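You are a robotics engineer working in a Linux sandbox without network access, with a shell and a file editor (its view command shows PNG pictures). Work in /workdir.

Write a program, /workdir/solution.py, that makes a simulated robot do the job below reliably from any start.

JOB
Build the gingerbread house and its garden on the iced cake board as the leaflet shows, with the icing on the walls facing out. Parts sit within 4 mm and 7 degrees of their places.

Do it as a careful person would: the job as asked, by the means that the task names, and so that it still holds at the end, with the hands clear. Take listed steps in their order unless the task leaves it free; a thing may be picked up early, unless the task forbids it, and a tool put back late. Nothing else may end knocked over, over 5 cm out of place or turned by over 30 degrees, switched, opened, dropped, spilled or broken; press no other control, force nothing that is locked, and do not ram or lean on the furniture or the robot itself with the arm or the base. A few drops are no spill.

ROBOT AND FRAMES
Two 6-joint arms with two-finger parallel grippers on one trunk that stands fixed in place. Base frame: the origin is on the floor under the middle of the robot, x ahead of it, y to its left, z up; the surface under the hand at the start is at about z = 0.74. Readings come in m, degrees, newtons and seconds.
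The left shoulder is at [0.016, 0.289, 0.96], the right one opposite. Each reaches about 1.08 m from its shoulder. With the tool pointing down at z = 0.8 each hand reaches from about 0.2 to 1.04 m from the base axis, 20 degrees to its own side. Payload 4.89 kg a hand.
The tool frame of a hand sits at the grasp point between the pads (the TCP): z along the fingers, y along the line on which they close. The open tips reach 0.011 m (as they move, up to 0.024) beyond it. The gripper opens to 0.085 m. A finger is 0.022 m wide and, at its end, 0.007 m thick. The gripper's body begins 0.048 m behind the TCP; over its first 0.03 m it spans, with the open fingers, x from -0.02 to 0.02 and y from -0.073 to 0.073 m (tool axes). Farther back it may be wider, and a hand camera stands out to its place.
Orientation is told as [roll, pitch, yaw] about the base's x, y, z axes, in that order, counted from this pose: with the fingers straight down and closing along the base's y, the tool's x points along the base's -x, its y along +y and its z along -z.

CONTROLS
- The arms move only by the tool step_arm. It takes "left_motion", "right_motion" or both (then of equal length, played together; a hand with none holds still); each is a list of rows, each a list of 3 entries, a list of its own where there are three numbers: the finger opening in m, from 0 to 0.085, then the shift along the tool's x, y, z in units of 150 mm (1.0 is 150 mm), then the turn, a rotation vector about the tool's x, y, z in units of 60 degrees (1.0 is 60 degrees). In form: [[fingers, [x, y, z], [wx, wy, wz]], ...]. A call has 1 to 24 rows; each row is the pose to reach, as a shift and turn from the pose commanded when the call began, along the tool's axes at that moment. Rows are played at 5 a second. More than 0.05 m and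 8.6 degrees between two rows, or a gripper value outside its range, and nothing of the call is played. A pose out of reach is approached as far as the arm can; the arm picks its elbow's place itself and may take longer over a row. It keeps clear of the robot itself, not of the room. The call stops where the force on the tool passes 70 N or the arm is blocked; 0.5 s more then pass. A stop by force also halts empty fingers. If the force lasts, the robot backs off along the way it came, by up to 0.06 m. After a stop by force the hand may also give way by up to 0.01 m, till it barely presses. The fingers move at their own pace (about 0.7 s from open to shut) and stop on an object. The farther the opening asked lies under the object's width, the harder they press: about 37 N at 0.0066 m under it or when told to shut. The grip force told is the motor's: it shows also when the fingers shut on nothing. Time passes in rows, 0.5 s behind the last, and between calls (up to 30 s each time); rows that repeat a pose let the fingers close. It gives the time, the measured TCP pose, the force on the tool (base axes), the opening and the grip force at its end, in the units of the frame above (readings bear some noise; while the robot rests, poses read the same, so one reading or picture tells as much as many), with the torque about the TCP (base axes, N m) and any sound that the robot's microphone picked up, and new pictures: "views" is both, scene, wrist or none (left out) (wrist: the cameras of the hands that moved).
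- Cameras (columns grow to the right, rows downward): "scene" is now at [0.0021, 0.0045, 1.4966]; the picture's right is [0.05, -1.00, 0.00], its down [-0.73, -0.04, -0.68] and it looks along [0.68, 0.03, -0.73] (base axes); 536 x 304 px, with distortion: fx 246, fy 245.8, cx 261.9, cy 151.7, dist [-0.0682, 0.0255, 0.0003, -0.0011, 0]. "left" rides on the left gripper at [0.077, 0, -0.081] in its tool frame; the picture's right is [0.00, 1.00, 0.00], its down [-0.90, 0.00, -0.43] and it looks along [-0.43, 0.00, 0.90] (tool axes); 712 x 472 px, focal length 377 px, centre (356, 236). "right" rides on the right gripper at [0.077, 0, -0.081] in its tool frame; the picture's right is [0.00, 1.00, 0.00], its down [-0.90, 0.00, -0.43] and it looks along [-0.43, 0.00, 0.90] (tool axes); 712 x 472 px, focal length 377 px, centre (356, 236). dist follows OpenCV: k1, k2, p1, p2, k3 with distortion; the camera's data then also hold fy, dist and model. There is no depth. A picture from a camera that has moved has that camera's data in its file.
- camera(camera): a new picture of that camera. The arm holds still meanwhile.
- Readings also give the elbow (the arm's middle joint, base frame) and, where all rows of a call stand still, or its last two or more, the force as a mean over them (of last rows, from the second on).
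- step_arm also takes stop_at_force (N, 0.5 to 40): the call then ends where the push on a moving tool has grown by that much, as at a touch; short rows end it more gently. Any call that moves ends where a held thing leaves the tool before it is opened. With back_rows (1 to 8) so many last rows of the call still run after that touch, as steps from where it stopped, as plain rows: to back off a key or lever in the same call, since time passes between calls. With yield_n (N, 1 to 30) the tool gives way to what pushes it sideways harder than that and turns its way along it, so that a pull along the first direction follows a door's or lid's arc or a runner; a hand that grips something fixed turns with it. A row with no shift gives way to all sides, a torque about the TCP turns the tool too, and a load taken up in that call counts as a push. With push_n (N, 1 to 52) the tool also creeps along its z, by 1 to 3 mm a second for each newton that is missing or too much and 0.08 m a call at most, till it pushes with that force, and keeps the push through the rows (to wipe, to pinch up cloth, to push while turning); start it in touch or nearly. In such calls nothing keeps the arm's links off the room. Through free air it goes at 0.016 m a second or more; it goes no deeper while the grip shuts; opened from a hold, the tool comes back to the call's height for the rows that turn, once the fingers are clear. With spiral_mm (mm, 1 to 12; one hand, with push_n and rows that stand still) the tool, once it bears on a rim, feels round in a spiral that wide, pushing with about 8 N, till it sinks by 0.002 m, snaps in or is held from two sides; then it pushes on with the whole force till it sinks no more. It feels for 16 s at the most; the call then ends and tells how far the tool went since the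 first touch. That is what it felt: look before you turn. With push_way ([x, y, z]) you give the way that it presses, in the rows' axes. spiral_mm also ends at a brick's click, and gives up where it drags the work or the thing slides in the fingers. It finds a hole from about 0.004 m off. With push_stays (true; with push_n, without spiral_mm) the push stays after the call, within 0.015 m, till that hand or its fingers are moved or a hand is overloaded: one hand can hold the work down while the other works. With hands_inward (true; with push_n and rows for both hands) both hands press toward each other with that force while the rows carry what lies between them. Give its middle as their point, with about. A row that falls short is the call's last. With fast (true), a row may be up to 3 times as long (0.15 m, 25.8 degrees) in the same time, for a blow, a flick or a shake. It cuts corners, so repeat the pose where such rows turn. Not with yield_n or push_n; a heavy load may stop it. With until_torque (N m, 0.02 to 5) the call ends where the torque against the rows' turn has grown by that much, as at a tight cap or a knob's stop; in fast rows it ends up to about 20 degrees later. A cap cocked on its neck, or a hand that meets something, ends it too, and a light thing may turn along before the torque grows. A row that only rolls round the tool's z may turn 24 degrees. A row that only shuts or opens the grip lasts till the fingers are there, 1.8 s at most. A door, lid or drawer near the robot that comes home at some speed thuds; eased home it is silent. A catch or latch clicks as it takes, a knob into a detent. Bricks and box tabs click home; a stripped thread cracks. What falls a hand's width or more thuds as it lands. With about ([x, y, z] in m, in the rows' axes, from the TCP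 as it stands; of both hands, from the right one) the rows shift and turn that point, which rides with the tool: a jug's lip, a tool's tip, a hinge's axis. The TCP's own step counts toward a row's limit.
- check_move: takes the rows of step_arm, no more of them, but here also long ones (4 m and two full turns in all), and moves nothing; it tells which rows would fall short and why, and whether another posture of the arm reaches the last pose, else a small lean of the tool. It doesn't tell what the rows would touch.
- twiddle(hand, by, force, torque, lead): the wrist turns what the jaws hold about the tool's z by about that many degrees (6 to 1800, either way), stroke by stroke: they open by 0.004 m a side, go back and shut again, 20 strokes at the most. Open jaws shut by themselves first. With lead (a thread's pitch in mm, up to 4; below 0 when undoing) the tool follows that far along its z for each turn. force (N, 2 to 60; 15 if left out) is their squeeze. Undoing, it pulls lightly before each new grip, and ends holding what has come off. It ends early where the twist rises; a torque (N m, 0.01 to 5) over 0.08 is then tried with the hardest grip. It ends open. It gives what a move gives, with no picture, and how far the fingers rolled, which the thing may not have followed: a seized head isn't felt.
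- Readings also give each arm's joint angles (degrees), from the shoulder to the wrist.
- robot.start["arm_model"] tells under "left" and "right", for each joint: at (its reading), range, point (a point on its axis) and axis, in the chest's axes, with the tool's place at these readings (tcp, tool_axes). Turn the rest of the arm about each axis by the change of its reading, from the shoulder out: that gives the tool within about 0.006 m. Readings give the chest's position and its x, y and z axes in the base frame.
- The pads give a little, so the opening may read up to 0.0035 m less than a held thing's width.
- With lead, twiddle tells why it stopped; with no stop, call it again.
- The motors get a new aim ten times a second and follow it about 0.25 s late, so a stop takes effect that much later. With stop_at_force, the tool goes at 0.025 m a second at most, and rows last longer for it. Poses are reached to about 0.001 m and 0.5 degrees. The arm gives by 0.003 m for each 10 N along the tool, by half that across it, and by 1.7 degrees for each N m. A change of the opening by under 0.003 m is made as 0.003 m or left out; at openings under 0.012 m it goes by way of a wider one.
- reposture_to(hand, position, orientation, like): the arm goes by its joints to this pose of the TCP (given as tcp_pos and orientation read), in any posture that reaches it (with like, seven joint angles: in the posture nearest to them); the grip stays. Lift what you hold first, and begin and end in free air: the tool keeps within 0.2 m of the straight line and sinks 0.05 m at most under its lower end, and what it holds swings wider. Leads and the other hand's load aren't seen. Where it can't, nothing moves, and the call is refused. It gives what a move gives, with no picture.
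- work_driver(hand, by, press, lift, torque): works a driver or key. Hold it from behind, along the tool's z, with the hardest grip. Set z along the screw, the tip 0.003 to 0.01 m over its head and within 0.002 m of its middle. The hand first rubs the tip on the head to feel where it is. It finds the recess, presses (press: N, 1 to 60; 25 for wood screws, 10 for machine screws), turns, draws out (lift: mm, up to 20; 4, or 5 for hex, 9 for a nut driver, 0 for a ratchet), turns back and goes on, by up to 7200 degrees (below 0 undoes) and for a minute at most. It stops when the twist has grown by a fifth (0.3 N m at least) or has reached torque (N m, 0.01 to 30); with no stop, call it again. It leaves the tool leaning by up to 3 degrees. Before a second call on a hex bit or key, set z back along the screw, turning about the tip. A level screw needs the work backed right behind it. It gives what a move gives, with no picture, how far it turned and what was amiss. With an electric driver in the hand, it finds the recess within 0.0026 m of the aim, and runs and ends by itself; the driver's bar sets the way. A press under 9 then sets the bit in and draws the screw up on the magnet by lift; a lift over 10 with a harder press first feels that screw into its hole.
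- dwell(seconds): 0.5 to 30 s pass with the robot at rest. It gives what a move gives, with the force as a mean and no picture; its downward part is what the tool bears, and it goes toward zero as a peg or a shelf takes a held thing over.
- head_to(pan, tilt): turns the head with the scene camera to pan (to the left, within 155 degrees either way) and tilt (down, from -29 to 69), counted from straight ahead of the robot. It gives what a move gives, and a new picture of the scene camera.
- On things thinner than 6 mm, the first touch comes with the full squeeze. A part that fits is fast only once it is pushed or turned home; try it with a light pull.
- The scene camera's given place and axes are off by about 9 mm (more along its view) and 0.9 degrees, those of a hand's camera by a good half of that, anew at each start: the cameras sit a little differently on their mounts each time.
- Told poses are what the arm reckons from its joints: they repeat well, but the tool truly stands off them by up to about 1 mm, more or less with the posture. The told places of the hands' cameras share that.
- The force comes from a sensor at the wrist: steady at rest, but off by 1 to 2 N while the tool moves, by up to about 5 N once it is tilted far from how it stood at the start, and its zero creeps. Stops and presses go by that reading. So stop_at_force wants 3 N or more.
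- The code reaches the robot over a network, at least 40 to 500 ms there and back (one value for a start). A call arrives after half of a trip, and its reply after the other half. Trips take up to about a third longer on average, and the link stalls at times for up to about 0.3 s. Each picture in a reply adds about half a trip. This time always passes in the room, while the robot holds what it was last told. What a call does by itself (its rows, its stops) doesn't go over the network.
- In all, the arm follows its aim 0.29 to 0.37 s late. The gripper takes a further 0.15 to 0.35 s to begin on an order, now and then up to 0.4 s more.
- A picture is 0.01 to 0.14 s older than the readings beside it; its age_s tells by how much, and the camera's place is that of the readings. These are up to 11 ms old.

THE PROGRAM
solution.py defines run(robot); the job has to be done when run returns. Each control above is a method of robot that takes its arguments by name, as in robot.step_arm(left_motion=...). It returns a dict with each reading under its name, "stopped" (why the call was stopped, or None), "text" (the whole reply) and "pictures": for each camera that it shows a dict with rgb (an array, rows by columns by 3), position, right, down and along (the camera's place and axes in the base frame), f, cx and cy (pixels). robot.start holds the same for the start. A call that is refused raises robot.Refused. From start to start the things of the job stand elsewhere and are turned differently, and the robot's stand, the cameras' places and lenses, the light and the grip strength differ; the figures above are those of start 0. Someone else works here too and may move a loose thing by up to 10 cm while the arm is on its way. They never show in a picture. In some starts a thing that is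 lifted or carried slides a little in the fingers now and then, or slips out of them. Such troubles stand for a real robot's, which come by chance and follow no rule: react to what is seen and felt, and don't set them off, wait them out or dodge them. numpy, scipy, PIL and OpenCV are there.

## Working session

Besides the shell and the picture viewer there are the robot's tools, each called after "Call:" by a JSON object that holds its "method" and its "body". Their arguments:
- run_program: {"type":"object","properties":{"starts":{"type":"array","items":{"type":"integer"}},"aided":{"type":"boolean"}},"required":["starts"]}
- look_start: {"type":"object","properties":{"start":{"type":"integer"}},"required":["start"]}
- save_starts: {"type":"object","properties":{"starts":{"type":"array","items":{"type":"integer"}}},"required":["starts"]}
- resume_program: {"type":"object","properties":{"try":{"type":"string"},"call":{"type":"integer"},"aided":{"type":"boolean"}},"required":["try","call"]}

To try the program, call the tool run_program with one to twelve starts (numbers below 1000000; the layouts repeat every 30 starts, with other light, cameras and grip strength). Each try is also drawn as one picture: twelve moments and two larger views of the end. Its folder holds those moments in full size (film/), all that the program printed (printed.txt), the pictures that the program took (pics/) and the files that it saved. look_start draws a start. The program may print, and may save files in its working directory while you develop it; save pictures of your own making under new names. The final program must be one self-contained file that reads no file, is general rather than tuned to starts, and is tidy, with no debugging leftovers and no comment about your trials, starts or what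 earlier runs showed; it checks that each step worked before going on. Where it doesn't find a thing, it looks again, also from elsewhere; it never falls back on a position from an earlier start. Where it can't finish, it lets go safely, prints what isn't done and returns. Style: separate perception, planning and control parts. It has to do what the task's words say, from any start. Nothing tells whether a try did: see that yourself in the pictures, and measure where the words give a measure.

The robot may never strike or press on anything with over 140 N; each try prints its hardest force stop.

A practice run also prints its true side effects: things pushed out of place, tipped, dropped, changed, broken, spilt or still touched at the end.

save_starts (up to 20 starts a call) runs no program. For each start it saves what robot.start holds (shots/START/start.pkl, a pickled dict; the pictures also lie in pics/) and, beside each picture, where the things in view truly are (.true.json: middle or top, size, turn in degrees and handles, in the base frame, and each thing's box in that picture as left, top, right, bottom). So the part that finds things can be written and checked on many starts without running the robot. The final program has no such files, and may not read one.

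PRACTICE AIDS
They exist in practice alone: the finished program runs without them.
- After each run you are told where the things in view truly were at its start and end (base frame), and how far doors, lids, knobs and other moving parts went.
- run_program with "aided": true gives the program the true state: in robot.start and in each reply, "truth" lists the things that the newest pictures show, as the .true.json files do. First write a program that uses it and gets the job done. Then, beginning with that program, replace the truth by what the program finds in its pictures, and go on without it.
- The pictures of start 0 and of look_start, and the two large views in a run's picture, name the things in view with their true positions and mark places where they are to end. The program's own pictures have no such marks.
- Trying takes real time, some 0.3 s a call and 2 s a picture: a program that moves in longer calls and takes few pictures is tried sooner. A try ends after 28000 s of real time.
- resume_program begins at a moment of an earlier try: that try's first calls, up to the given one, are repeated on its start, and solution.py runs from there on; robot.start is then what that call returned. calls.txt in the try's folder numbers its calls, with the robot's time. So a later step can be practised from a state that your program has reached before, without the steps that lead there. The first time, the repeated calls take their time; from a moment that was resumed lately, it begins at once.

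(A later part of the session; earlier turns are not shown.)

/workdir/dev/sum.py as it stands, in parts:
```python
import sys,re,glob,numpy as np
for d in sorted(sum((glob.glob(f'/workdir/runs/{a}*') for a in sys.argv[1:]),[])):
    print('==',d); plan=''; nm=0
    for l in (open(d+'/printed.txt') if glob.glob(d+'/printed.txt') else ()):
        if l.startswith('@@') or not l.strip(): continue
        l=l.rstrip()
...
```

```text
                                                                                                                                                                                                                                                                                                                  
                                                                                                                                                                                                                                                                                                                                                                                                                                                                                                                    
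                                                                                                                                                                                                                                                                                                                                                                                                                                                                                                                    
                                                                                                                                                                                                                                                                                                                                                                                                                                                                                                                    
                                                                                                                                                                                                                                                                                                                                                                                                                                                                                                                    
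[162 410s c35]    !  crash [0.2, -1.7, -1.0] [-0.1, 0.1, 0.6]
Trouble: the fingers got no hold of the chimney.
Trouble: no hand can take a chimney to its place.
[376 898s c73] END built 17

start 118: the program ran to its end; ended at 825 s after 385 calls; force stops 0; side effects: none; picture: runs/017_start118/film.png
truly, at the start (base frame, m): iced cake board middle [0.601, -0.036, 0.752], turned 173.0 degrees; side wall middle [0.581, 0.332, 0.781], turned -87.0 degrees; side wall middle [0.631, 0.335, 0.781], turned -87.0 degrees; door gable middle [0.691, 0.338, 0.799], turned -87.0 degrees; window gable middle [0.751, 0.341, 0.799], turned -87.0 degrees; roof panel middle [0.489, 0.266, 0.761], turned -38.0 degrees; roof panel middle [0.54, -0.33, 0.761], turned -90.0 degrees; chocolate ridge bar middle [0.673, 0.177, 0.763], turned -6.0 degrees; gumdrop middle [0.645, -0.38, 0.777], turned -90.0 degrees; gumdrop middle [0.645, -0.23, 0.777], turned -90.0 degrees; gumdrop middle [0.645, -0.33, 0.777], turned -90.0 degrees; wafer chimney middle [0.645, -0.28, 0.785], turned -90.0 degrees; swirl lollipop middle [0.646, -0.43, 0.794], turned -90.0 degrees; low tree half middle [0.71, -0.245, 0.78], turned -90.0 degrees; tall tree half middle [0.76, -0.245, 0.789], turned -90.0 degrees; low tree half middle [0.71, -0.33, 0.78], turned -90.0 degrees
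truly, at the end (base frame, m): iced cake board middle [0.601, -0.036, 0.752], turned 173.0 degrees; side wall middle [0.642, -0.07, 0.779], turned 83.0 degrees; side wall middle [0.553, -0.059, 0.779], turned -97.0 degrees; door gable middle [0.602, -0.02, 0.797], turned 173.0 degrees; window gable middle [0.592, -0.109, 0.797], turned 173.0 degrees; roof panel middle [0.546, -0.058, 0.825], turned -97.0 degrees; roof panel middle [0.648, -0.07, 0.825], turned 83.0 degrees; chocolate ridge bar middle [0.597, -0.066, 0.846], turned -7.0 degrees; gumdrop middle [0.602, -0.018, 0.863], turned -65.0 degrees; gumdrop middle [0.599, -0.05, 0.863], turned -63.0 degrees; gumdrop middle [0.595, -0.082, 0.863], turned -65.0 degrees; wafer chimney middle [0.591, -0.113, 0.871], turned -66.0 degrees; swirl lollipop middle [0.485, 0.046, 0.789], turned -7.0 degrees; low tree half middle [0.709, -0.076, 0.778], turned -7.0 degrees; tall tree half middle [0.708, -0.076, 0.787], turned -97.0 degrees; low tree half middle [0.486, -0.051, 0.778], turned -6.0 degrees
                                                                                                                                                                                                                                                                                                                                                                                                                                                                                   
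                                                                                                                                                                                                                                                                                                                                                                                                                                                                                                                    
                                                                                                                                                                                                                                                                                                                                                                                                                                                                                                                    
                                                                                                                                                                                                                                                                                                                                                                                                                                                                                                                    
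                                                                                                                                                                                                                                                                                                                                                                                                                                                                                                                    
[385 825s c86] END built 18

start 119: the program ran to its end; ended at 736 s after 376 calls; force stops 0; side effects: none; picture: runs/017_start119/film.png
truly, at the start (base frame, m): iced cake board middle [0.58, -0.068, 0.752], turned -84.0 degrees; side wall middle [0.59, 0.275, 0.781], turned -90.0 degrees; side wall middle [0.64, 0.275, 0.781], turned -90.0 degrees; door gable middle [0.7, 0.275, 0.799], turned -90.0 degrees; window gable middle [0.76, 0.275, 0.799], turned -90.0 degrees; roof panel middle [0.46, 0.231, 0.76], turned 90.0 degrees; roof panel middle [0.556, -0.399, 0.761], turned 67.0 degrees; chocolate ridge bar middle [0.676, 0.161, 0.763], turned -99.0 degrees; gumdrop middle [0.645, -0.43, 0.777], turned -90.0 degrees; gumdrop middle [0.645, -0.28, 0.777], turned -90.0 degrees; gumdrop middle [0.645, -0.38, 0.777], turned -90.0 degrees; wafer chimney middle [0.645, -0.33, 0.785], turned -90.0 degrees; swirl lollipop middle [0.646, -0.48, 0.794], turned -90.0 degrees; low tree half middle [0.71, -0.295, 0.78], turned -90.0 degrees; tall tree half middle [0.76, -0.295, 0.789], turned -90.0 degrees; low tree half middle [0.71, -0.38, 0.78], turned -90.0 degrees
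truly, at the end (base frame, m): iced cake board middle [0.58, -0.068, 0.752], turned -84.0 degrees; side wall middle [0.603, -0.02, 0.779], turned -174.0 degrees; side wall middle [0.613, -0.11, 0.779], turned 6.0 degrees; door gable middle [0.564, -0.07, 0.797], turned -83.0 degrees; window gable middle [0.653, -0.061, 0.797], turned -84.0 degrees; roof panel middle [0.614, -0.116, 0.825], turned 6.0 degrees; roof panel middle [0.603, -0.015, 0.825], turned -174.0 degrees; chocolate ridge bar middle [0.608, -0.065, 0.846], turned -84.0 degrees; gumdrop middle [0.561, -0.07, 0.863], turned -25.0 degrees; gumdrop middle [0.592, -0.067, 0.863], turned -54.0 degrees; gumdrop middle [0.625, -0.064, 0.863], turned -53.0 degrees; wafer chimney middle [0.657, -0.06, 0.871], turned -55.0 degrees; swirl lollipop middle [0.523, -0.199, 0.789], turned -84.0 degrees; low tree half middle [0.596, 0.047, 0.778], turned -84.0 degrees; tall tree half middle [0.596, 0.047, 0.787], turned 6.0 degrees; low tree half middle [0.62, -0.176, 0.778], turned -84.0 degrees
                                                                                                                                                                                                                                                                                                                                                                                                                                                                                   
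                                                                                                                                                                                                                                                                                                                                                                                                                                                                                                                    
                                                                                                                                                                                                                                                                                                                                                                                                                                                                                                                    
                                                                                                                                                                                                                                                                                                                                                                                                                                                                                                                    
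                                                                                                                                                                                                                                                                                                                                                                                                                                                                                                                    
[376 736s c76] END built 18

start 120: the program ran to its end; ended at 769 s after 376 calls; force stops 0; side effects: none; picture: runs/017_start120/film.png
truly, at the start (base frame, m): iced cake board middle [0.659, 0.026, 0.752], turned -173.0 degrees; side wall middle [0.634, 0.385, 0.781], turned -93.0 degrees; side wall middle [0.684, 0.382, 0.781], turned -93.0 degrees; door gable middle [0.744, 0.379, 0.799], turned -93.0 degrees; window gable middle [0.804, 0.376, 0.799], turned -93.0 degrees; roof panel middle [0.561, 0.388, 0.761], turned -93.0 degrees; roof panel middle [0.59, -0.28, 0.761], turned -90.0 degrees; chocolate ridge bar middle [0.652, 0.259, 0.763], turned -93.0 degrees; gumdrop middle [0.695, -0.33, 0.777], turned -90.0 degrees; gumdrop middle [0.695, -0.18, 0.777], turned -90.0 degrees; gumdrop middle [0.695, -0.28, 0.777], turned -90.0 degrees; wafer chimney middle [0.695, -0.23, 0.785], turned -90.0 degrees; swirl lollipop middle [0.696, -0.38, 0.794], turned -90.0 degrees; low tree half middle [0.76, -0.195, 0.78], turned -90.0 degrees; tall tree half middle [0.81, -0.195, 0.789], turned -90.0 degrees; low tree half middle [0.76, -0.28, 0.78], turned -90.0 degrees
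truly, at the end (base frame, m): iced cake board middle [0.659, 0.026, 0.752], turned -173.0 degrees; side wall middle [0.706, 0.004, 0.779], turned 96.0 degrees; side wall middle [0.617, -0.006, 0.779], turned -84.0 degrees; door gable middle [0.657, 0.044, 0.797], turned -173.0 degrees; window gable middle [0.667, -0.045, 0.797], turned -174.0 degrees; roof panel middle [0.713, 0.005, 0.825], turned 97.0 degrees; roof panel middle [0.611, -0.007, 0.825], turned -83.0 degrees; chocolate ridge bar middle [0.661, -0.001, 0.846], turned -174.0 degrees; gumdrop middle [0.656, 0.046, 0.863], turned -52.0 degrees; wafer chimney middle [0.668, -0.048, 0.871], turned -82.0 degrees; swirl lollipop middle [0.532, 0.082, 0.789], turned 7.0 degrees; low tree half middle [0.773, 0.012, 0.778], turned -173.0 degrees; tall tree half middle [0.772, 0.012, 0.787], turned -83.0 degrees; low tree half middle [0.55, -0.015, 0.778], turned 6.0 degrees; tall tree half middle [0.55, -0.014, 0.787], turned -84.0 degrees; biscuit fence middle [0.705, 0.114, 0.766], turned 6.0 degrees
                                                                                                                                                                                                                                                                                                                                                                                                                                                                                   
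                                                                                                                                                                                                                                                                                                                                                                                                                                                                                                                    
                                                                                                                                                                                                                                                                                                                                                                                                                                                                                                                    
                                                                                                                                                                                                                                                                                                                                                                                                                                                                                                                    
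                                                                                                                                                                                                                                                                                                                                                                                                                                                                                                                    
[376 769s c77] END built 18

start 121: the program ran to its end; ended at 753 s after 362 calls; force stops 0; side effects: none; picture: runs/017_start121/film.png
truly, at the start (base frame, m): iced cake board middle [0.711, 0.103, 0.752], turned -2.0 degrees; side wall middle [0.678, 0.405, 0.781], turned -90.0 degrees; side wall middle [0.728, 0.405, 0.781], turned -90.0 degrees; door gable middle [0.788, 0.405, 0.799], turned -90.0 degrees; window gable middle [0.848, 0.405, 0.799], turned -90.0 degrees; roof panel middle [0.605, 0.405, 0.761], turned -90.0 degrees; roof panel middle [0.659, -0.205, 0.761], turned 83.0 degrees; chocolate ridge bar middle [0.788, 0.282, 0.763], turned 110.0 degrees; gumdrop middle [0.745, -0.28, 0.777], turned -90.0 degrees; gumdrop middle [0.745, -0.13, 0.777], turned -90.0 degrees; gumdrop middle [0.745, -0.23, 0.777], turned -90.0 degrees; wafer chimney middle [0.745, -0.18, 0.785], turned -90.0 degrees; swirl lollipop middle [0.746, -0.33, 0.794], turned -90.0 degrees; low tree half middle [0.81, -0.145, 0.78], turned -90.0 degrees; tall tree half middle [0.86, -0.145, 0.789], turned -90.0 degrees; low tree half middle [0.81, -0.23, 0.78], turned -90.0 degrees
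truly, at the end (base frame, m): iced cake board middle [0.711, 0.103, 0.752], turned -2.0 degrees; side wall middle [0.667, 0.132, 0.779], turned -92.0 degrees; side wall middle [0.757, 0.13, 0.779], turned 89.0 degrees; door gable middle [0.711, 0.086, 0.797], turned -2.0 degrees; window gable middle [0.713, 0.176, 0.797], turned 179.0 degrees; roof panel middle [0.661, 0.131, 0.825], turned -91.0 degrees; roof panel middle [0.763, 0.129, 0.825], turned 89.0 degrees; chocolate ridge bar middle [0.712, 0.131, 0.846], turned -1.0 degrees; gumdrop middle [0.711, 0.083, 0.863], turned -59.0 degrees; gumdrop middle [0.711, 0.114, 0.863], turned -60.0 degrees; gumdrop middle [0.712, 0.147, 0.863], turned -59.0 degrees; wafer chimney middle [0.712, 0.179, 0.871], turned -63.0 degrees; swirl lollipop middle [0.83, 0.03, 0.789], turned -1.0 degrees; low tree half middle [0.823, 0.128, 0.778], turned -2.0 degrees; tall tree half middle [0.823, 0.128, 0.787], turned -92.0 degrees; low tree half middle [0.6, 0.134, 0.778], turned -2.0 degrees
                                                                                                                                                                                                                                                                                                                                                                                                                                                                                   
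                                                                                                                                                                                                                                                                                                                                                                                                                                                                                                                    
                                                                                                                                                                                                                                                                                                                                                                                                                                                                                                                    
                                                                                                                                                                                                                                                                                                                                                                                                                                                                                                                    
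                                                                                                                                                                                                                                                                                                                                                                                                                                                                                                                    
[362 753s c79] END built 18

start 122: the program ran to its end; ended at 735 s after 361 calls; force stops 0; side effects: none; picture: runs/017_start122/film.png
truly, at the start (base frame, m): iced cake board middle [0.503, 0.032, 0.752], turned -89.0 degrees; side wall middle [0.481, 0.373, 0.781], turned -86.0 degrees; side wall middle [0.531, 0.376, 0.781], turned -86.0 degrees; door gable middle [0.591, 0.38, 0.799], turned -86.0 degrees; window gable middle [0.651, 0.384, 0.799], turned -86.0 degrees; roof panel middle [0.408, 0.369, 0.761], turned -86.0 degrees; roof panel middle [0.472, -0.349, 0.761], turned -87.0 degrees; chocolate ridge bar middle [0.586, 0.263, 0.763], turned -62.0 degrees; gumdrop middle [0.545, -0.33, 0.777], turned -90.0 degrees; gumdrop middle [0.545, -0.18, 0.777], turned -90.0 degrees; gumdrop middle [0.545, -0.28, 0.777], turned -90.0 degrees; wafer chimney middle [0.545, -0.23, 0.785], turned -90.0 degrees; swirl lollipop middle [0.546, -0.38, 0.794], turned -90.0 degrees; low tree half middle [0.61, -0.195, 0.78], turned -90.0 degrees; tall tree half middle [0.66, -0.195, 0.789], turned -90.0 degrees; low tree half middle [0.61, -0.28, 0.78], turned -90.0 degrees
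truly, at the end (base frame, m): iced cake board middle [0.503, 0.032, 0.752], turned -89.0 degrees; side wall middle [0.532, -0.012, 0.779], turned 1.0 degrees; door gable middle [0.486, 0.033, 0.797], turned -88.0 degrees; window gable middle [0.575, 0.035, 0.797], turned -88.0 degrees; roof panel middle [0.53, 0.085, 0.825], turned -179.0 degrees; roof panel middle [0.533, -0.017, 0.825], turned 1.0 degrees; chocolate ridge bar middle [0.531, 0.034, 0.846], turned -89.0 degrees; gumdrop middle [0.483, 0.033, 0.863], turned -30.0 degrees; gumdrop middle [0.515, 0.033, 0.863], turned -58.0 degrees; gumdrop middle [0.547, 0.034, 0.863], turned -57.0 degrees; wafer chimney middle [0.579, 0.036, 0.871], turned -58.0 degrees; swirl lollipop middle [0.435, -0.091, 0.789], turned -89.0 degrees; low tree half middle [0.528, 0.144, 0.778], turned -89.0 degrees; tall tree half middle [0.528, 0.144, 0.787], turned 2.0 degrees; low tree half middle [0.534, -0.08, 0.778], turned -88.0 degrees; tall tree half middle [0.535, -0.08, 0.787], turned 2.0 degrees
                                                                                                                                                                                                                                                                                                                                                                                                                                                                                   
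                                                                                                                                                                                                                                                                                                                                                                                                                                                                                                                    
                                                                                                                                                                                                                                                                                                                                                                                                                                                                                                                    
                                                                                                                                                                                                                                                                                                                                                                                                                                                                                                                    
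                                                                                                                                                                                                                                                                                                                                                                                                                                                                                                                    
[361 735s c75] END built 18

start 124: the program ran to its end; ended at 869 s after 374 calls; force stops 0; side effects: none; picture: runs/017_start124/film.png
truly, at the start (base frame, m): iced cake board middle [0.694, 0.028, 0.752], turned 0.0 degrees; side wall middle [0.633, 0.382, 0.781], turned -90.0 degrees; side wall middle [0.683, 0.382, 0.781], turned -90.0 degrees; door gable middle [0.743, 0.381, 0.799], turned -90.0 degrees; window gable middle [0.803, 0.381, 0.799], turned -90.0 degrees; roof panel middle [0.554, 0.48, 0.761], turned 77.0 degrees; roof panel middle [0.59, -0.28, 0.761], turned -90.0 degrees; chocolate ridge bar middle [0.699, 0.271, 0.763], turned -91.0 degrees; gumdrop middle [0.695, -0.33, 0.777], turned -90.0 degrees; gumdrop middle [0.695, -0.18, 0.777], turned -90.0 degrees; gumdrop middle [0.695, -0.28, 0.777], turned -90.0 degrees; wafer chimney middle [0.695, -0.23, 0.785], turned -90.0 degrees; swirl lollipop middle [0.696, -0.38, 0.794], turned -90.0 degrees; low tree half middle [0.76, -0.195, 0.78], turned -90.0 degrees; tall tree half middle [0.81, -0.195, 0.789], turned -90.0 degrees; low tree half middle [0.76, -0.28, 0.78], turned -90.0 degrees
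truly, at the end (base frame, m): iced cake board middle [0.694, 0.028, 0.752], turned 0.0 degrees; side wall middle [0.649, 0.056, 0.779], turned -90.0 degrees; side wall middle [0.739, 0.056, 0.779], turned 90.0 degrees; door gable middle [0.694, 0.011, 0.797], turned 0.0 degrees; window gable middle [0.694, 0.101, 0.797], turned 180.0 degrees; roof panel middle [0.745, 0.055, 0.825], turned 90.0 degrees; roof panel middle [0.643, 0.056, 0.825], turned -90.0 degrees; chocolate ridge bar middle [0.694, 0.056, 0.846], turned -180.0 degrees; gumdrop middle [0.694, 0.007, 0.863], turned -57.0 degrees; gumdrop middle [0.693, 0.039, 0.863], turned -57.0 degrees; gumdrop middle [0.693, 0.072, 0.863], turned -60.0 degrees; wafer chimney middle [0.694, 0.103, 0.871], turned -58.0 degrees; swirl lollipop middle [0.818, -0.043, 0.789], turned 1.0 degrees; low tree half middle [0.806, 0.056, 0.778], turned 0.0 degrees; tall tree half middle [0.582, 0.057, 0.787], turned -90.0 degrees; tall tree half middle [0.806, 0.057, 0.787], turned -90.0 degrees
                                                                                                                                                                                                                                                                                                                                                                                                                                 
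                                                                                                                                                                                                                                                                                                                                                                                                                                                                                                                    
                                                                                                                                                                                                                                                                                                                                                                                                                                                                                                                    
                                                                                                                                                                                                                                                                                                                                                                                                                                                                                                                    
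                                                                                                                                                                                                                                                                                                                                                                                                                                                                                                                    
The yellow gumdrop sits 1.3 mm and 8 degrees off.
[374 868s c76] END built 18

start 125: the program ran to its end; ended at 715 s after 377 calls; force stops 0; side effects: none; picture: runs/017_start125/film.png
truly, at the start (base frame, m): iced cake board middle [0.755, 0.097, 0.752], turned -99.0 degrees; side wall middle [0.672, 0.453, 0.781], turned -85.0 degrees; side wall middle [0.722, 0.457, 0.781], turned -85.0 degrees; door gable middle [0.782, 0.463, 0.799], turned -85.0 degrees; window gable middle [0.841, 0.468, 0.799], turned -85.0 degrees; roof panel middle [0.599, 0.447, 0.761], turned -85.0 degrees; roof panel middle [0.641, -0.199, 0.761], turned -69.0 degrees; chocolate ridge bar middle [0.799, 0.34, 0.763], turned -76.0 degrees; gumdrop middle [0.745, -0.28, 0.777], turned -90.0 degrees; gumdrop middle [0.745, -0.13, 0.777], turned -90.0 degrees; gumdrop middle [0.745, -0.23, 0.777], turned -90.0 degrees; wafer chimney middle [0.745, -0.18, 0.785], turned -90.0 degrees; swirl lollipop middle [0.746, -0.33, 0.794], turned -90.0 degrees; low tree half middle [0.81, -0.145, 0.78], turned -90.0 degrees; tall tree half middle [0.86, -0.145, 0.789], turned -90.0 degrees; low tree half middle [0.81, -0.23, 0.78], turned -90.0 degrees
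truly, at the end (base frame, m): iced cake board middle [0.755, 0.097, 0.752], turned -99.0 degrees; side wall middle [0.79, 0.137, 0.779], turned 171.0 degrees; side wall middle [0.776, 0.048, 0.779], turned -9.0 degrees; door gable middle [0.738, 0.1, 0.797], turned -99.0 degrees; window gable middle [0.828, 0.085, 0.797], turned -99.0 degrees; roof panel middle [0.791, 0.143, 0.825], turned 171.0 degrees; roof panel middle [0.775, 0.042, 0.825], turned -9.0 degrees; chocolate ridge bar middle [0.783, 0.092, 0.846], turned -99.0 degrees; gumdrop middle [0.736, 0.1, 0.863], turned -41.0 degrees; gumdrop middle [0.767, 0.095, 0.863], turned -69.0 degrees; gumdrop middle [0.799, 0.089, 0.863], turned -100.0 degrees; wafer chimney middle [0.832, 0.083, 0.871], turned -69.0 degrees; swirl lollipop middle [0.667, -0.014, 0.789], turned -99.0 degrees; low tree half middle [0.8, 0.203, 0.778], turned -99.0 degrees; tall tree half middle [0.801, 0.203, 0.787], turned 171.0 degrees; low tree half middle [0.766, -0.019, 0.778], turned -99.0 degrees
                                                                                                                                                                                                                                                                                                                                                                                                                                                                                   
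                                                                                                                                                                                                                                                                                                                                                                                                                                                                                                                    
                                                                                                                                                                                                                                                                                                                                                                                                                                                                                                                    
                                                                                                                                                                                                                                                                                                                                                                                                                                                                                                                    
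                                                                                                                                                                                                                                                                                                                                                                                                                                                                                                                    
[377 715s c72] END built 18

start 126: the program ran to its end; ended at 732 s after 371 calls; force stops 0; side effects: none; picture: runs/017_start126/film.png
truly, at the start (base frame, m): iced cake board middle [0.565, 0.016, 0.752], turned -90.0 degrees; side wall middle [0.535, 0.383, 0.781], turned -94.0 degrees; side wall middle [0.585, 0.38, 0.781], turned -94.0 degrees; door gable middle [0.645, 0.376, 0.799], turned -94.0 degrees; window gable middle [0.705, 0.372, 0.799], turned -94.0 degrees; roof panel middle [0.414, 0.345, 0.761], turned 80.0 degrees; roof panel middle [0.509, -0.228, 0.761], turned 94.0 degrees; chocolate ridge bar middle [0.552, 0.257, 0.763], turned -94.0 degrees; gumdrop middle [0.595, -0.33, 0.777], turned -90.0 degrees; gumdrop middle [0.595, -0.18, 0.777], turned -90.0 degrees; gumdrop middle [0.595, -0.28, 0.777], turned -90.0 degrees; wafer chimney middle [0.595, -0.23, 0.785], turned -90.0 degrees; swirl lollipop middle [0.596, -0.38, 0.794], turned -90.0 degrees; low tree half middle [0.66, -0.195, 0.78], turned -90.0 degrees; tall tree half middle [0.71, -0.195, 0.789], turned -90.0 degrees; low tree half middle [0.66, -0.28, 0.78], turned -90.0 degrees
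truly, at the end (base frame, m): iced cake board middle [0.565, 0.016, 0.752], turned -90.0 degrees; side wall middle [0.593, 0.061, 0.779], turned -180.0 degrees; side wall middle [0.594, -0.029, 0.779], turned 0.0 degrees; door gable middle [0.549, 0.016, 0.797], turned -90.0 degrees; window gable middle [0.638, 0.016, 0.797], turned -90.0 degrees; roof panel middle [0.595, 0.067, 0.825], turned -180.0 degrees; roof panel middle [0.595, -0.035, 0.825], turned 0.0 degrees; chocolate ridge bar middle [0.594, 0.016, 0.846], turned -89.0 degrees; gumdrop middle [0.546, 0.016, 0.863], turned -31.0 degrees; gumdrop middle [0.577, 0.016, 0.863], turned -57.0 degrees; gumdrop middle [0.609, 0.017, 0.863], turned -58.0 degrees; wafer chimney middle [0.643, 0.018, 0.871], turned -58.0 degrees; swirl lollipop middle [0.493, -0.105, 0.789], turned -89.0 degrees; low tree half middle [0.594, 0.128, 0.778], turned -90.0 degrees; tall tree half middle [0.593, 0.128, 0.787], turned 0.0 degrees; low tree half middle [0.593, -0.097, 0.778], turned -90.0 degrees
                                                                                                                                                                                                                                                                                                                                                                                                                                                                                   
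                                                                                                                                                                                                                                                                                                                                                                                                                                                                                                                    
                                                                                                                                                                                                                                                                                                                                                                                                                                                                                                                    
                                                                                                                                                                                                                                                                                                                                                                                                                                                                                                                    
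                                                                                                                                                                                                                                                                                                                                                                                                                                                                                                                    
[371 732s c75] END built 18

start 127: the program ran to its end; ended at 717 s after 372 calls; force stops 0; side effects: none; picture: runs/017_start127/film.png
truly, at the start (base frame, m): iced cake board middle [0.553, 0.082, 0.752], turned -88.0 degrees; side wall middle [0.521, 0.426, 0.781], turned -88.0 degrees; side wall middle [0.571, 0.427, 0.781], turned -88.0 degrees; door gable middle [0.631, 0.429, 0.799], turned -88.0 degrees; window gable middle [0.691, 0.431, 0.799], turned -88.0 degrees; roof panel middle [0.448, 0.424, 0.761], turned -88.0 degrees; roof panel middle [0.492, -0.331, 0.761], turned -147.0 degrees; chocolate ridge bar middle [0.598, 0.305, 0.763], turned -123.0 degrees; gumdrop middle [0.595, -0.28, 0.777], turned -90.0 degrees; gumdrop middle [0.595, -0.13, 0.777], turned -90.0 degrees; gumdrop middle [0.595, -0.23, 0.777], turned -90.0 degrees; wafer chimney middle [0.595, -0.18, 0.785], turned -90.0 degrees; swirl lollipop middle [0.596, -0.33, 0.794], turned -90.0 degrees; low tree half middle [0.66, -0.145, 0.78], turned -90.0 degrees; tall tree half middle [0.71, -0.145, 0.789], turned -90.0 degrees; low tree half middle [0.66, -0.23, 0.78], turned -90.0 degrees
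truly, at the end (base frame, m): iced cake board middle [0.553, 0.082, 0.752], turned -88.0 degrees; door gable middle [0.535, 0.081, 0.797], turned -88.0 degrees; window gable middle [0.625, 0.085, 0.797], turned -88.0 degrees; roof panel middle [0.578, 0.134, 0.825], turned -178.0 degrees; roof panel middle [0.583, 0.032, 0.825], turned 2.0 degrees; chocolate ridge bar middle [0.58, 0.083, 0.846], turned -88.0 degrees; gumdrop middle [0.532, 0.08, 0.863], turned -29.0 degrees; gumdrop middle [0.564, 0.081, 0.863], turned -58.0 degrees; gumdrop middle [0.596, 0.083, 0.863], turned -56.0 degrees; wafer chimney middle [0.627, 0.085, 0.871], turned -55.0 degrees; swirl lollipop middle [0.49, -0.043, 0.789], turned -88.0 degrees; low tree half middle [0.577, 0.195, 0.778], turned -87.0 degrees; tall tree half middle [0.585, -0.028, 0.787], turned -177.0 degrees; low tree half middle [0.586, -0.028, 0.778], turned -88.0 degrees; tall tree half middle [0.577, 0.195, 0.787], turned 3.0 degrees; biscuit fence middle [0.468, 0.135, 0.766], turned -88.0 degrees
                                                                                                                                                                                                                                                                                                                                                                                                                                                                                   
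                                                                                                                                                                                                                                                                                                                                                                                                                                                                                                                    
                                                                                                                                                                                                                                                                                                                                                                                                                                                                                                                    
                                                                                                                                                                                                                                                                                                                                                                                                                                                                                                                    
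                                                                                                                                                                                                                                                                                                                                                                                                                                                                                                                    
[372 717s c75] END built 18
```

```bash
cd /workdir; export OMP_NUM_THREADS=1 OPENBLAS_NUM_THREADS=1; sed -i "s/if l.startswith('@@') or not l.strip(): continue/if l.startswith('@@') or 'END built 18' in l: break/" dev/sum.py; python dev/sum.py 017 | cut -c1-190 | sed 's/stopped in row.*asked; the/STOP/; s|/workdir/runs/||'; grep -A5 "PLAN 7" runs/017_start117/printed.txt | cut -c1-200
```

```text
== 017_start115
search low [' fence:0.45', ' fence:0.43']
8 green gumdrop right lean 0 | [194 397s c38] rel [-0.2 -0.7 0.4 1.1 -0.7 0. ] slid [ 1. -0.2 -0.2 0. -1.3 0. ] agr 0.00 0.80 cov 0.93 board 0.93 0.91 off 0.8 0.3
17 lollipop right lean 0 | [368 745s c72] rel [-0.5 -0.8 -0.1 -3.9 1.8 -0.8] slid [2.1 4.4] agr 0.85 0.58 cov 0.77 board 0.96 0.89 off 0.5 0.5
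== 017_start116
search low [' fence:0.45', ' fence:0.43']
search low [' fence:0.47', ' fence:0.39']
8 green gumdrop right lean 0 | [207 424s c44] rel [ 0. -0. -0.1 0.1 -0. -0. ] slid [-0. -0.1 0.6 0. -0.1 -0. ] agr 0.00 0.80 cov 0.97 board 0.86 0.90 off 0.2 0.3
10 red gumdrop right lean 0 | [235 472s c50]    ! stopped in row 2 (right hand): the held thing left the tool; the commanded pose is now the None [2.5, 0.3, 2.3] [0.0, -0.5, 0.3]
10 red gumdrop right lean 0 | [243 486s c52] rel [ 0.4 -0.7 -0.6 -0.2 -0.1 0. ] slid [ 0.4 -0.2 -1.1 0. -1.5 -0. ] agr 0.11 0.73 cov 0.94 board 0.87 0.88 off 0.5 0.3
== 017_start117
4 ridge bar left lean 0 | [112 297s c25]    ! STOP  None [0.4, 0.1, -0.2] [-0.7, -1.1, -1.0]
7 chimney right lean 0 | [162 410s c35]    !  crash [0.2, -1.7, -1.0] [-0.1, 0.1, 0.6]
7 chimney right lean 0 | Trouble: the fingers got no hold of the chimney.
7 chimney right lean 0 | Trouble: no hand can take a chimney to its place.
12 low tree half right lean 0 | [272 650s c52]    ! STOP  None [0.6, -1.6, -1.0] [0.0, -0.5, 0.8]
17 lollipop right lean 0 | [376 898s c73] END built 17
== 017_start118
2 window gable left lean 0 | [86 216s c25]    ! STOP  None [0.0, 0.0, 1.1] [0.4, 1.3, -0.7]
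5 roof panel right lean 0 | [137 327s c36] rel [ 0.7 0.7 24.7 0.3 -0.4 -0.1] slid [-0.3 0. 0.2 0.1 -0.1 -0. ] agr 0.00 0.79 cov 0.95 board 0.88 0.89 off 0.3 0.4
5 roof panel right lean 0 | [142 335s c37] rel [ 0. 0.1 -0.6 -0.2 0.2 0.5] slid [-0.3 0.1 0.1 0. 0. -0.1] agr 0.00 0.85 cov 0.94 board 0.87 0.90 off 0.5 0.5
5 roof panel right lean 0 | [145 340s c38] rel [ 0.2 -1.5 -0.9 -0. 0.3 0.1] slid [1.9 0.3] agr 0.14 0.92 cov 0.99 board 0.87 0.91 off 0.5 0.8
7 chimney right lean 0 | [177 402s c43] rel [-0.2 0.5 21.4 0.9 1.5 -0. ] slid [ 2.1 0.1 0.6 0. -1.9 0.9] agr 0.81 0.81 cov 0.90 board 0.97 0.93 off 0.4 0.2
8 green gumdrop right lean 0 | [198 441s c47] rel [-1.3 0.7 21.5 3.4 6.5 0. ] slid [ 1.9 -0.1 1. 0.1 -7.5 -0. ] agr 0.81 0.50 cov 0.87 board 0.81 0.93 off 0.6 0.5
8 green gumdrop right lean 0 | [200 444s c48] rel [ 0. 0.3 21.7 0.1 -0. -0. ] slid [ 1.7 -0.1 1.1 0.1 -7.4 -0. ] agr 0.77 0.71 cov 0.85 board 0.81 0.91 off 0.9 0.7
8 green gumdrop right lean 0 | [203 450s c48] rel [-0.1 -0. 0.2 0.1 -0.1 -0. ] slid [ 1.9 -0.1 0.8 0.1 -7.4 -0. ] agr 0.78 0.61 cov 0.80 board 0.80 0.91 off 0.9 0.6
8 green gumdrop right lean 0 | [206 455s c49] rel [ 1.2 -0.4 -0.1 0.1 0.1 -0. ] slid [2.1 0.2] agr 0.80 0.73 cov 0.87 board 0.82 0.91 off 0.9 0.5
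9 yellow gumdrop right lean 0 | [219 481s c52] rel [-2. -0.4 21.8 3.8 6.3 0. ] slid [ 1.4 0. -0.2 -0. -7.5 0. ] agr 0.39 0.78 cov 0.90 board 0.95 0.94 off 0.6 0.5
9 yellow gumdrop right lean 0 | [221 484s c53] rel [-0.7 0.1 21.9 0.2 0.1 -0. ] slid [ 1.5 -0. -0.2 -0. -7.4 0. ] agr 0.56 0.65 cov 0.88 board 0.95 0.91 off 0.6 0.5
9 yellow gumdrop right lean 0 | [226 492s c54] rel [ 0.3 0. 1.5 0.1 -0.1 0. ] slid [ 2. -0.1 -1.2 -0. -7.4 0. ] agr 0.69 0.67 cov 0.90 board 0.94 0.90 off 0.6 0.5
9 yellow gumdrop right lean 0 | [229 498s c55] rel [ 0.7 -0.1 0.6 0.2 -1.8 -0. ] slid [2.3 1.8] agr 0.88 0.74 cov 0.92 board 0.94 0.94 off 0.7 0.8
12 low tree half right lean 0 | [277 594s c63]    fingers 6.35 6.6 5.1
12 low tree half right lean 0 | [283 610s c64]    ! STOP  None [1.0, 1.5, 0.4] [0.5, 0.1, 1.4]
17 lollipop right lean 0 | [380 813s c85] rel [-0.2 -0.1 0.1 0.4 0.3 -0.4] slid [ 0.2 -0.1 0.4 0.4 0. 0.7] agr 0.74 0.61 cov 0.57 board 0.94 0.82 off 0.5 0.5
17 lollipop right lean 0 | [383 818s c86] rel [ 0.4 0.2 -0.1 2.6 -4. 0.3] slid [3. 4.8] agr 0.89 0.65 cov 0.74 board 0.94 0.82 off 0.5 0.6
== 017_start119
4 ridge bar left lean 0 | [113 236s c26] rel [ 1.9 -1.2 24.3 0. 0.4 -0.2] slid [ 2.5 0.3 -0.9 0.1 0. -0.1] agr 0.77 0.92 cov 0.97 board 0.83 0.91 off 0.3 0.1
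4 ridge bar left lean 0 | [118 243s c26] rel [ 0.1 -0.5 0.4 -0.1 -0.2 0.1] slid [ 2.3 0.2 -1.8 0. 0.4 -0.1] agr 0.77 0.91 cov 0.98 board 0.85 0.91 off 0.3 0.2
6 roof panel left lean 14 | [158 330s c33] rel [-0.3 3.6 26.1 11.7 0.2 0.2] slid [-4.3 0.1 1.1 0. 11.9 0.1] agr 0.93 0.84 cov 0.88 board 0.87 0.86 off 0.3 0.2
6 roof panel left lean 14 | [160 332s c34] rel [ 0.2 -0.3 25.3 0.2 -0.3 -0.1] slid [-4.4 0.1 1. 0.1 11.9 0.1] agr 0.95 0.87 cov 0.93 board 0.91 0.87 off 0.4 0.3
6 roof panel left lean 14 | [165 340s c34] rel [-0. 0.3 0. 0.2 0.1 0.4] slid [-4.4 0.1 1. 0. 12.1 0.1] agr 0.79 0.64 cov 0.87 board 0.90 0.84 off 0.3 0.3
6 roof panel left lean 14 | [168 344s c35] rel [ 0. -1.3 -0.2 0.2 0. -0.1] slid [2.2 0.2] agr 0.87 0.84 cov 0.96 board 0.84 0.86 off 0.3 0.5
11 low tree half right lean 0 | [262 510s c53] rel [-0.7 -0.4 0.1 -0.1 2.1 -0. ] slid [ 2.8 0. -0.2 -0.2 -2. -0.1] agr 0.86 0.90 cov 0.96 board 0.91 0.95 off 0.3 0.4
17 lollipop right lean 0 | [374 729s c76] rel [ 0.4 -0.5 -0.3 0.7 3.3 -0.4] slid [2.9 3.4] agr 0.85 0.75 cov 0.81 board 0.92 0.93 off 0.6 0.6
== 017_start120
search low [' fence:0.49', ' fence:0.47']
17 lollipop right lean 0 | [374 762s c77] rel [-0.6 0.5 0. 0.6 4.5 0.2] slid [2.7 4.6] agr 0.83 0.56 cov 0.77 board 0.97 0.81 off 0.6 0.6
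== 017_start121
14 tall tree half right lean 27 | [285 601s c64]    fingers 6.35 6.8 5.2
== 017_start122
4 ridge bar left lean 0 | [105 234s c26] rel [-0.8 0.3 23.9 0.6 0. 0.3] slid [ 2.1 -0.1 -0.4 -0.2 -0.2 -0.2] agr 0.81 0.91 cov 0.97 board 0.87 0.91 off 0.3 0.3
4 ridge bar left lean 0 | [108 239s c26] rel [-0.1 0. 0.5 0.1 0.1 -0.3] slid [ 2.2 -0.1 -0.6 -0.2 -0.2 -0.1] agr 0.73 0.92 cov 0.98 board 0.88 0.91 off 0.2 0.3
== 017_start124
0 side wall left lean 0 | [32 101s c17] rel [-0.2 0.2 1.5 0.2 -2.2 0.1] slid [ 3. 0. -1.3 -0.6 -1.7 -0.1] agr 0.90 0.96 cov 0.94 board 0.95 0.93 off 0.4 0.5
0 side wall left lean 0 | [34 104s c18] rel [-0.4 -0.4 15.1 0. 0. 0.1] slid [ 2.9 -0. -1.6 -0.6 -1.6 -0.1] agr 0.94 0.91 cov 0.96 board 0.94 0.93 off 0.5 0.5
0 side wall left lean 0 | [39 113s c18] rel [-0.3 0.7 -0. 0.2 -0.1 0. ] slid [ 2.9 -0.1 -1.4 -0.8 -1.6 -0.1] agr 0.89 0.97 cov 0.93 board 0.94 0.92 off 0.3 0.5
0 side wall left lean 0 | [42 118s c18] rel [-0.4 1.1 -0.7 0.8 -0. 0. ] slid [1. 0.8] agr 0.85 0.97 cov 0.96 board 0.95 0.92 off 0.4 0.6
2 window gable left lean 0 | [83 216s c21]    ! STOP  None [0.6, 0.0, 0.8] [-0.5, -0.3, 0.8]
6 roof panel left lean 14 | [156 376s c32] rel [ 1.4 -1.3 26.5 5. -2. 1.4] slid [-1. 0.6 -0.3 0.2 5.3 -1.5] agr 0.94 0.69 cov 0.89 board 0.92 0.90 off 0.5 0.4
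6 roof panel left lean 14 | [158 380s c33] rel [ 0.1 -0.7 24.9 -0. 0.1 0.2] slid [-1.1 0.6 -0.3 0.2 5.3 -1.5] agr 0.92 0.69 cov 0.90 board 0.98 0.88 off 0.6 0.4
6 roof panel left lean 14 | [162 388s c34] rel [-0.3 0.1 0.3 0.6 -0.2 0.5] slid [-1.5 0.6 -0.4 0.2 5.9 -2. ] agr 0.87 0.57 cov 0.90 board 0.98 0.90 off 0.7 0.6
6 roof panel left lean 14 | [165 393s c34] rel [-0.4 -1.7 -0.2 0.4 0.1 -0.1] slid [2.4 0.4] agr 0.93 0.70 cov 0.96 board 0.97 0.88 off 0.8 0.7
9 yellow gumdrop right lean 0 | [220 511s c46] rel [ 0.7 -0.5 -1.1 -4.5 -7.4 0. ] slid [-3.3 0.1 0.8 -0. 8.3 -0. ] agr 0.44 0.73 cov 0.90 board 0.93 0.90 off 0.2 0.4
9 yellow gumdrop right lean 0 | [223 517s c47] rel [ 1.3 -1.8 -0.9 -3.5 -7. 0. ] slid [1.3 7.9] agr 0.86 0.83 cov 0.93 board 0.93 0.85 off 0.2 0.6
9 yellow gumdrop right lean 0 | The yellow gumdrop sits 1.3 mm and 8 degrees off.
== 017_start125
8 green gumdrop right lean 14 | [200 381s c38] rel [-0.3 0.4 -0.1 0.1 -0.2 -0. ] slid [-0.8 0.1 1. -0.1 -0.4 0.2] agr 0.00 0.86 cov 0.96 board 0.93 0.98 off 0.7 0.5
11 low tree half left lean 14 | [262 489s c50] rel [ 0.1 0.2 0. 0.1 -0.3 0. ] slid [-0.1 0. -0.1 -0.1 -0.2 -0. ] agr 0.83 0.00 cov 0.96 board 0.91 0.93 off 0.1 0.5
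== 017_start126
search low [' fence:0.47', ' fence:0.44']
1 side wall left lean 0 | [53 127s c19]    ! STOP c None [-0.1, 0.4, -0.2] [0.7, 1.6, 0.4]
1 side wall left lean 0 | [55 127s c19] rel [ 1. 0.6 4.4 1.1 -3.2 -0.1] slid [ 3.5 0.1 -0.5 -0.9 -2.7 -0. ] agr 0.93 0.96 cov 0.94 board 0.95 0.92 off 0.4 0.3
1 side wall left lean 0 | [57 130s c20] rel [ 1.3 -0.1 15.4 -0.3 -0.3 -0.1] slid [ 3.4 0.1 -0.6 -1. -2.6 -0. ] agr 0.94 0.97 cov 0.93 board 0.92 0.91 off 0.3 0.3
1 side wall left lean 0 | [62 136s c20] rel [ 0.2 0.2 0. -0.2 -0.4 0.4] slid [ 3.4 0. -0.5 -1. -2.8 -0. ] agr 0.89 0.90 cov 0.94 board 0.90 0.90 off 0.4 0.4
1 side wall left lean 0 | [65 140s c20] rel [ 0.1 0.1 -0.6 0.3 0.2 0.3] slid [0.6 0.5] agr 0.93 0.91 cov 0.99 board 0.90 0.92 off 0.3 0.3
7 chimney right lean 0 | [168 336s c34] pick agr 0.61 cov 0.88 err [-0.4 -0.1 0. 0. -0.1 0.1]
10 red gumdrop right lean 0 | [235 453s c47] rel [ 0.5 0.2 0.4 0.2 -0. 0. ] slid [ 0.3 -0.1 0.3 0. -0.6 0. ] agr 0.12 0.75 cov 0.97 board 0.88 0.89 off 0.6 0.8
17 lollipop right lean 0 | [369 724s c75] rel [ 0.3 0.8 0.3 4.1 -2. -1. ] slid [2.4 4.7] agr 0.89 0.72 cov 0.93 board 0.95 0.91 off 0.5 0.5
== 017_start127
16 fence right lean 0 | [348 671s c71] rel [-0.5 -0.2 -0.2 0.1 0.4 0. ] slid [ 1.1 -0.1 -1.6 0. -0.2 0.1] agr 0.14 0.91 cov 0.90 board 0.92 0.96 off 0.8 0.5
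[155 392s c34] PLAN 7 chimney right lean 0 at [ 0. -0. 44.] rolls 50 64 cost 4.0
[161 407s c35]    pick agr 0.7 cov 0.92 err [ 0.2 -0.3  0.2 -0.   0.  -0.2]
[162 410s c35]    !  crash [0.2, -1.7, -1.0] [-0.1, 0.1, 0.6]
Trouble: the fingers got no hold of the chimney.
[174 435s c35] search 4 low tr:0.87 low tr:0.86 fence:0.73 tall t:0.88 tall t:0.88 fence:0.74 yellow:0.72 green :0.85 red gu:0.79 lollip:0.87
Trouble: no hand can take a chimney to its place.
```

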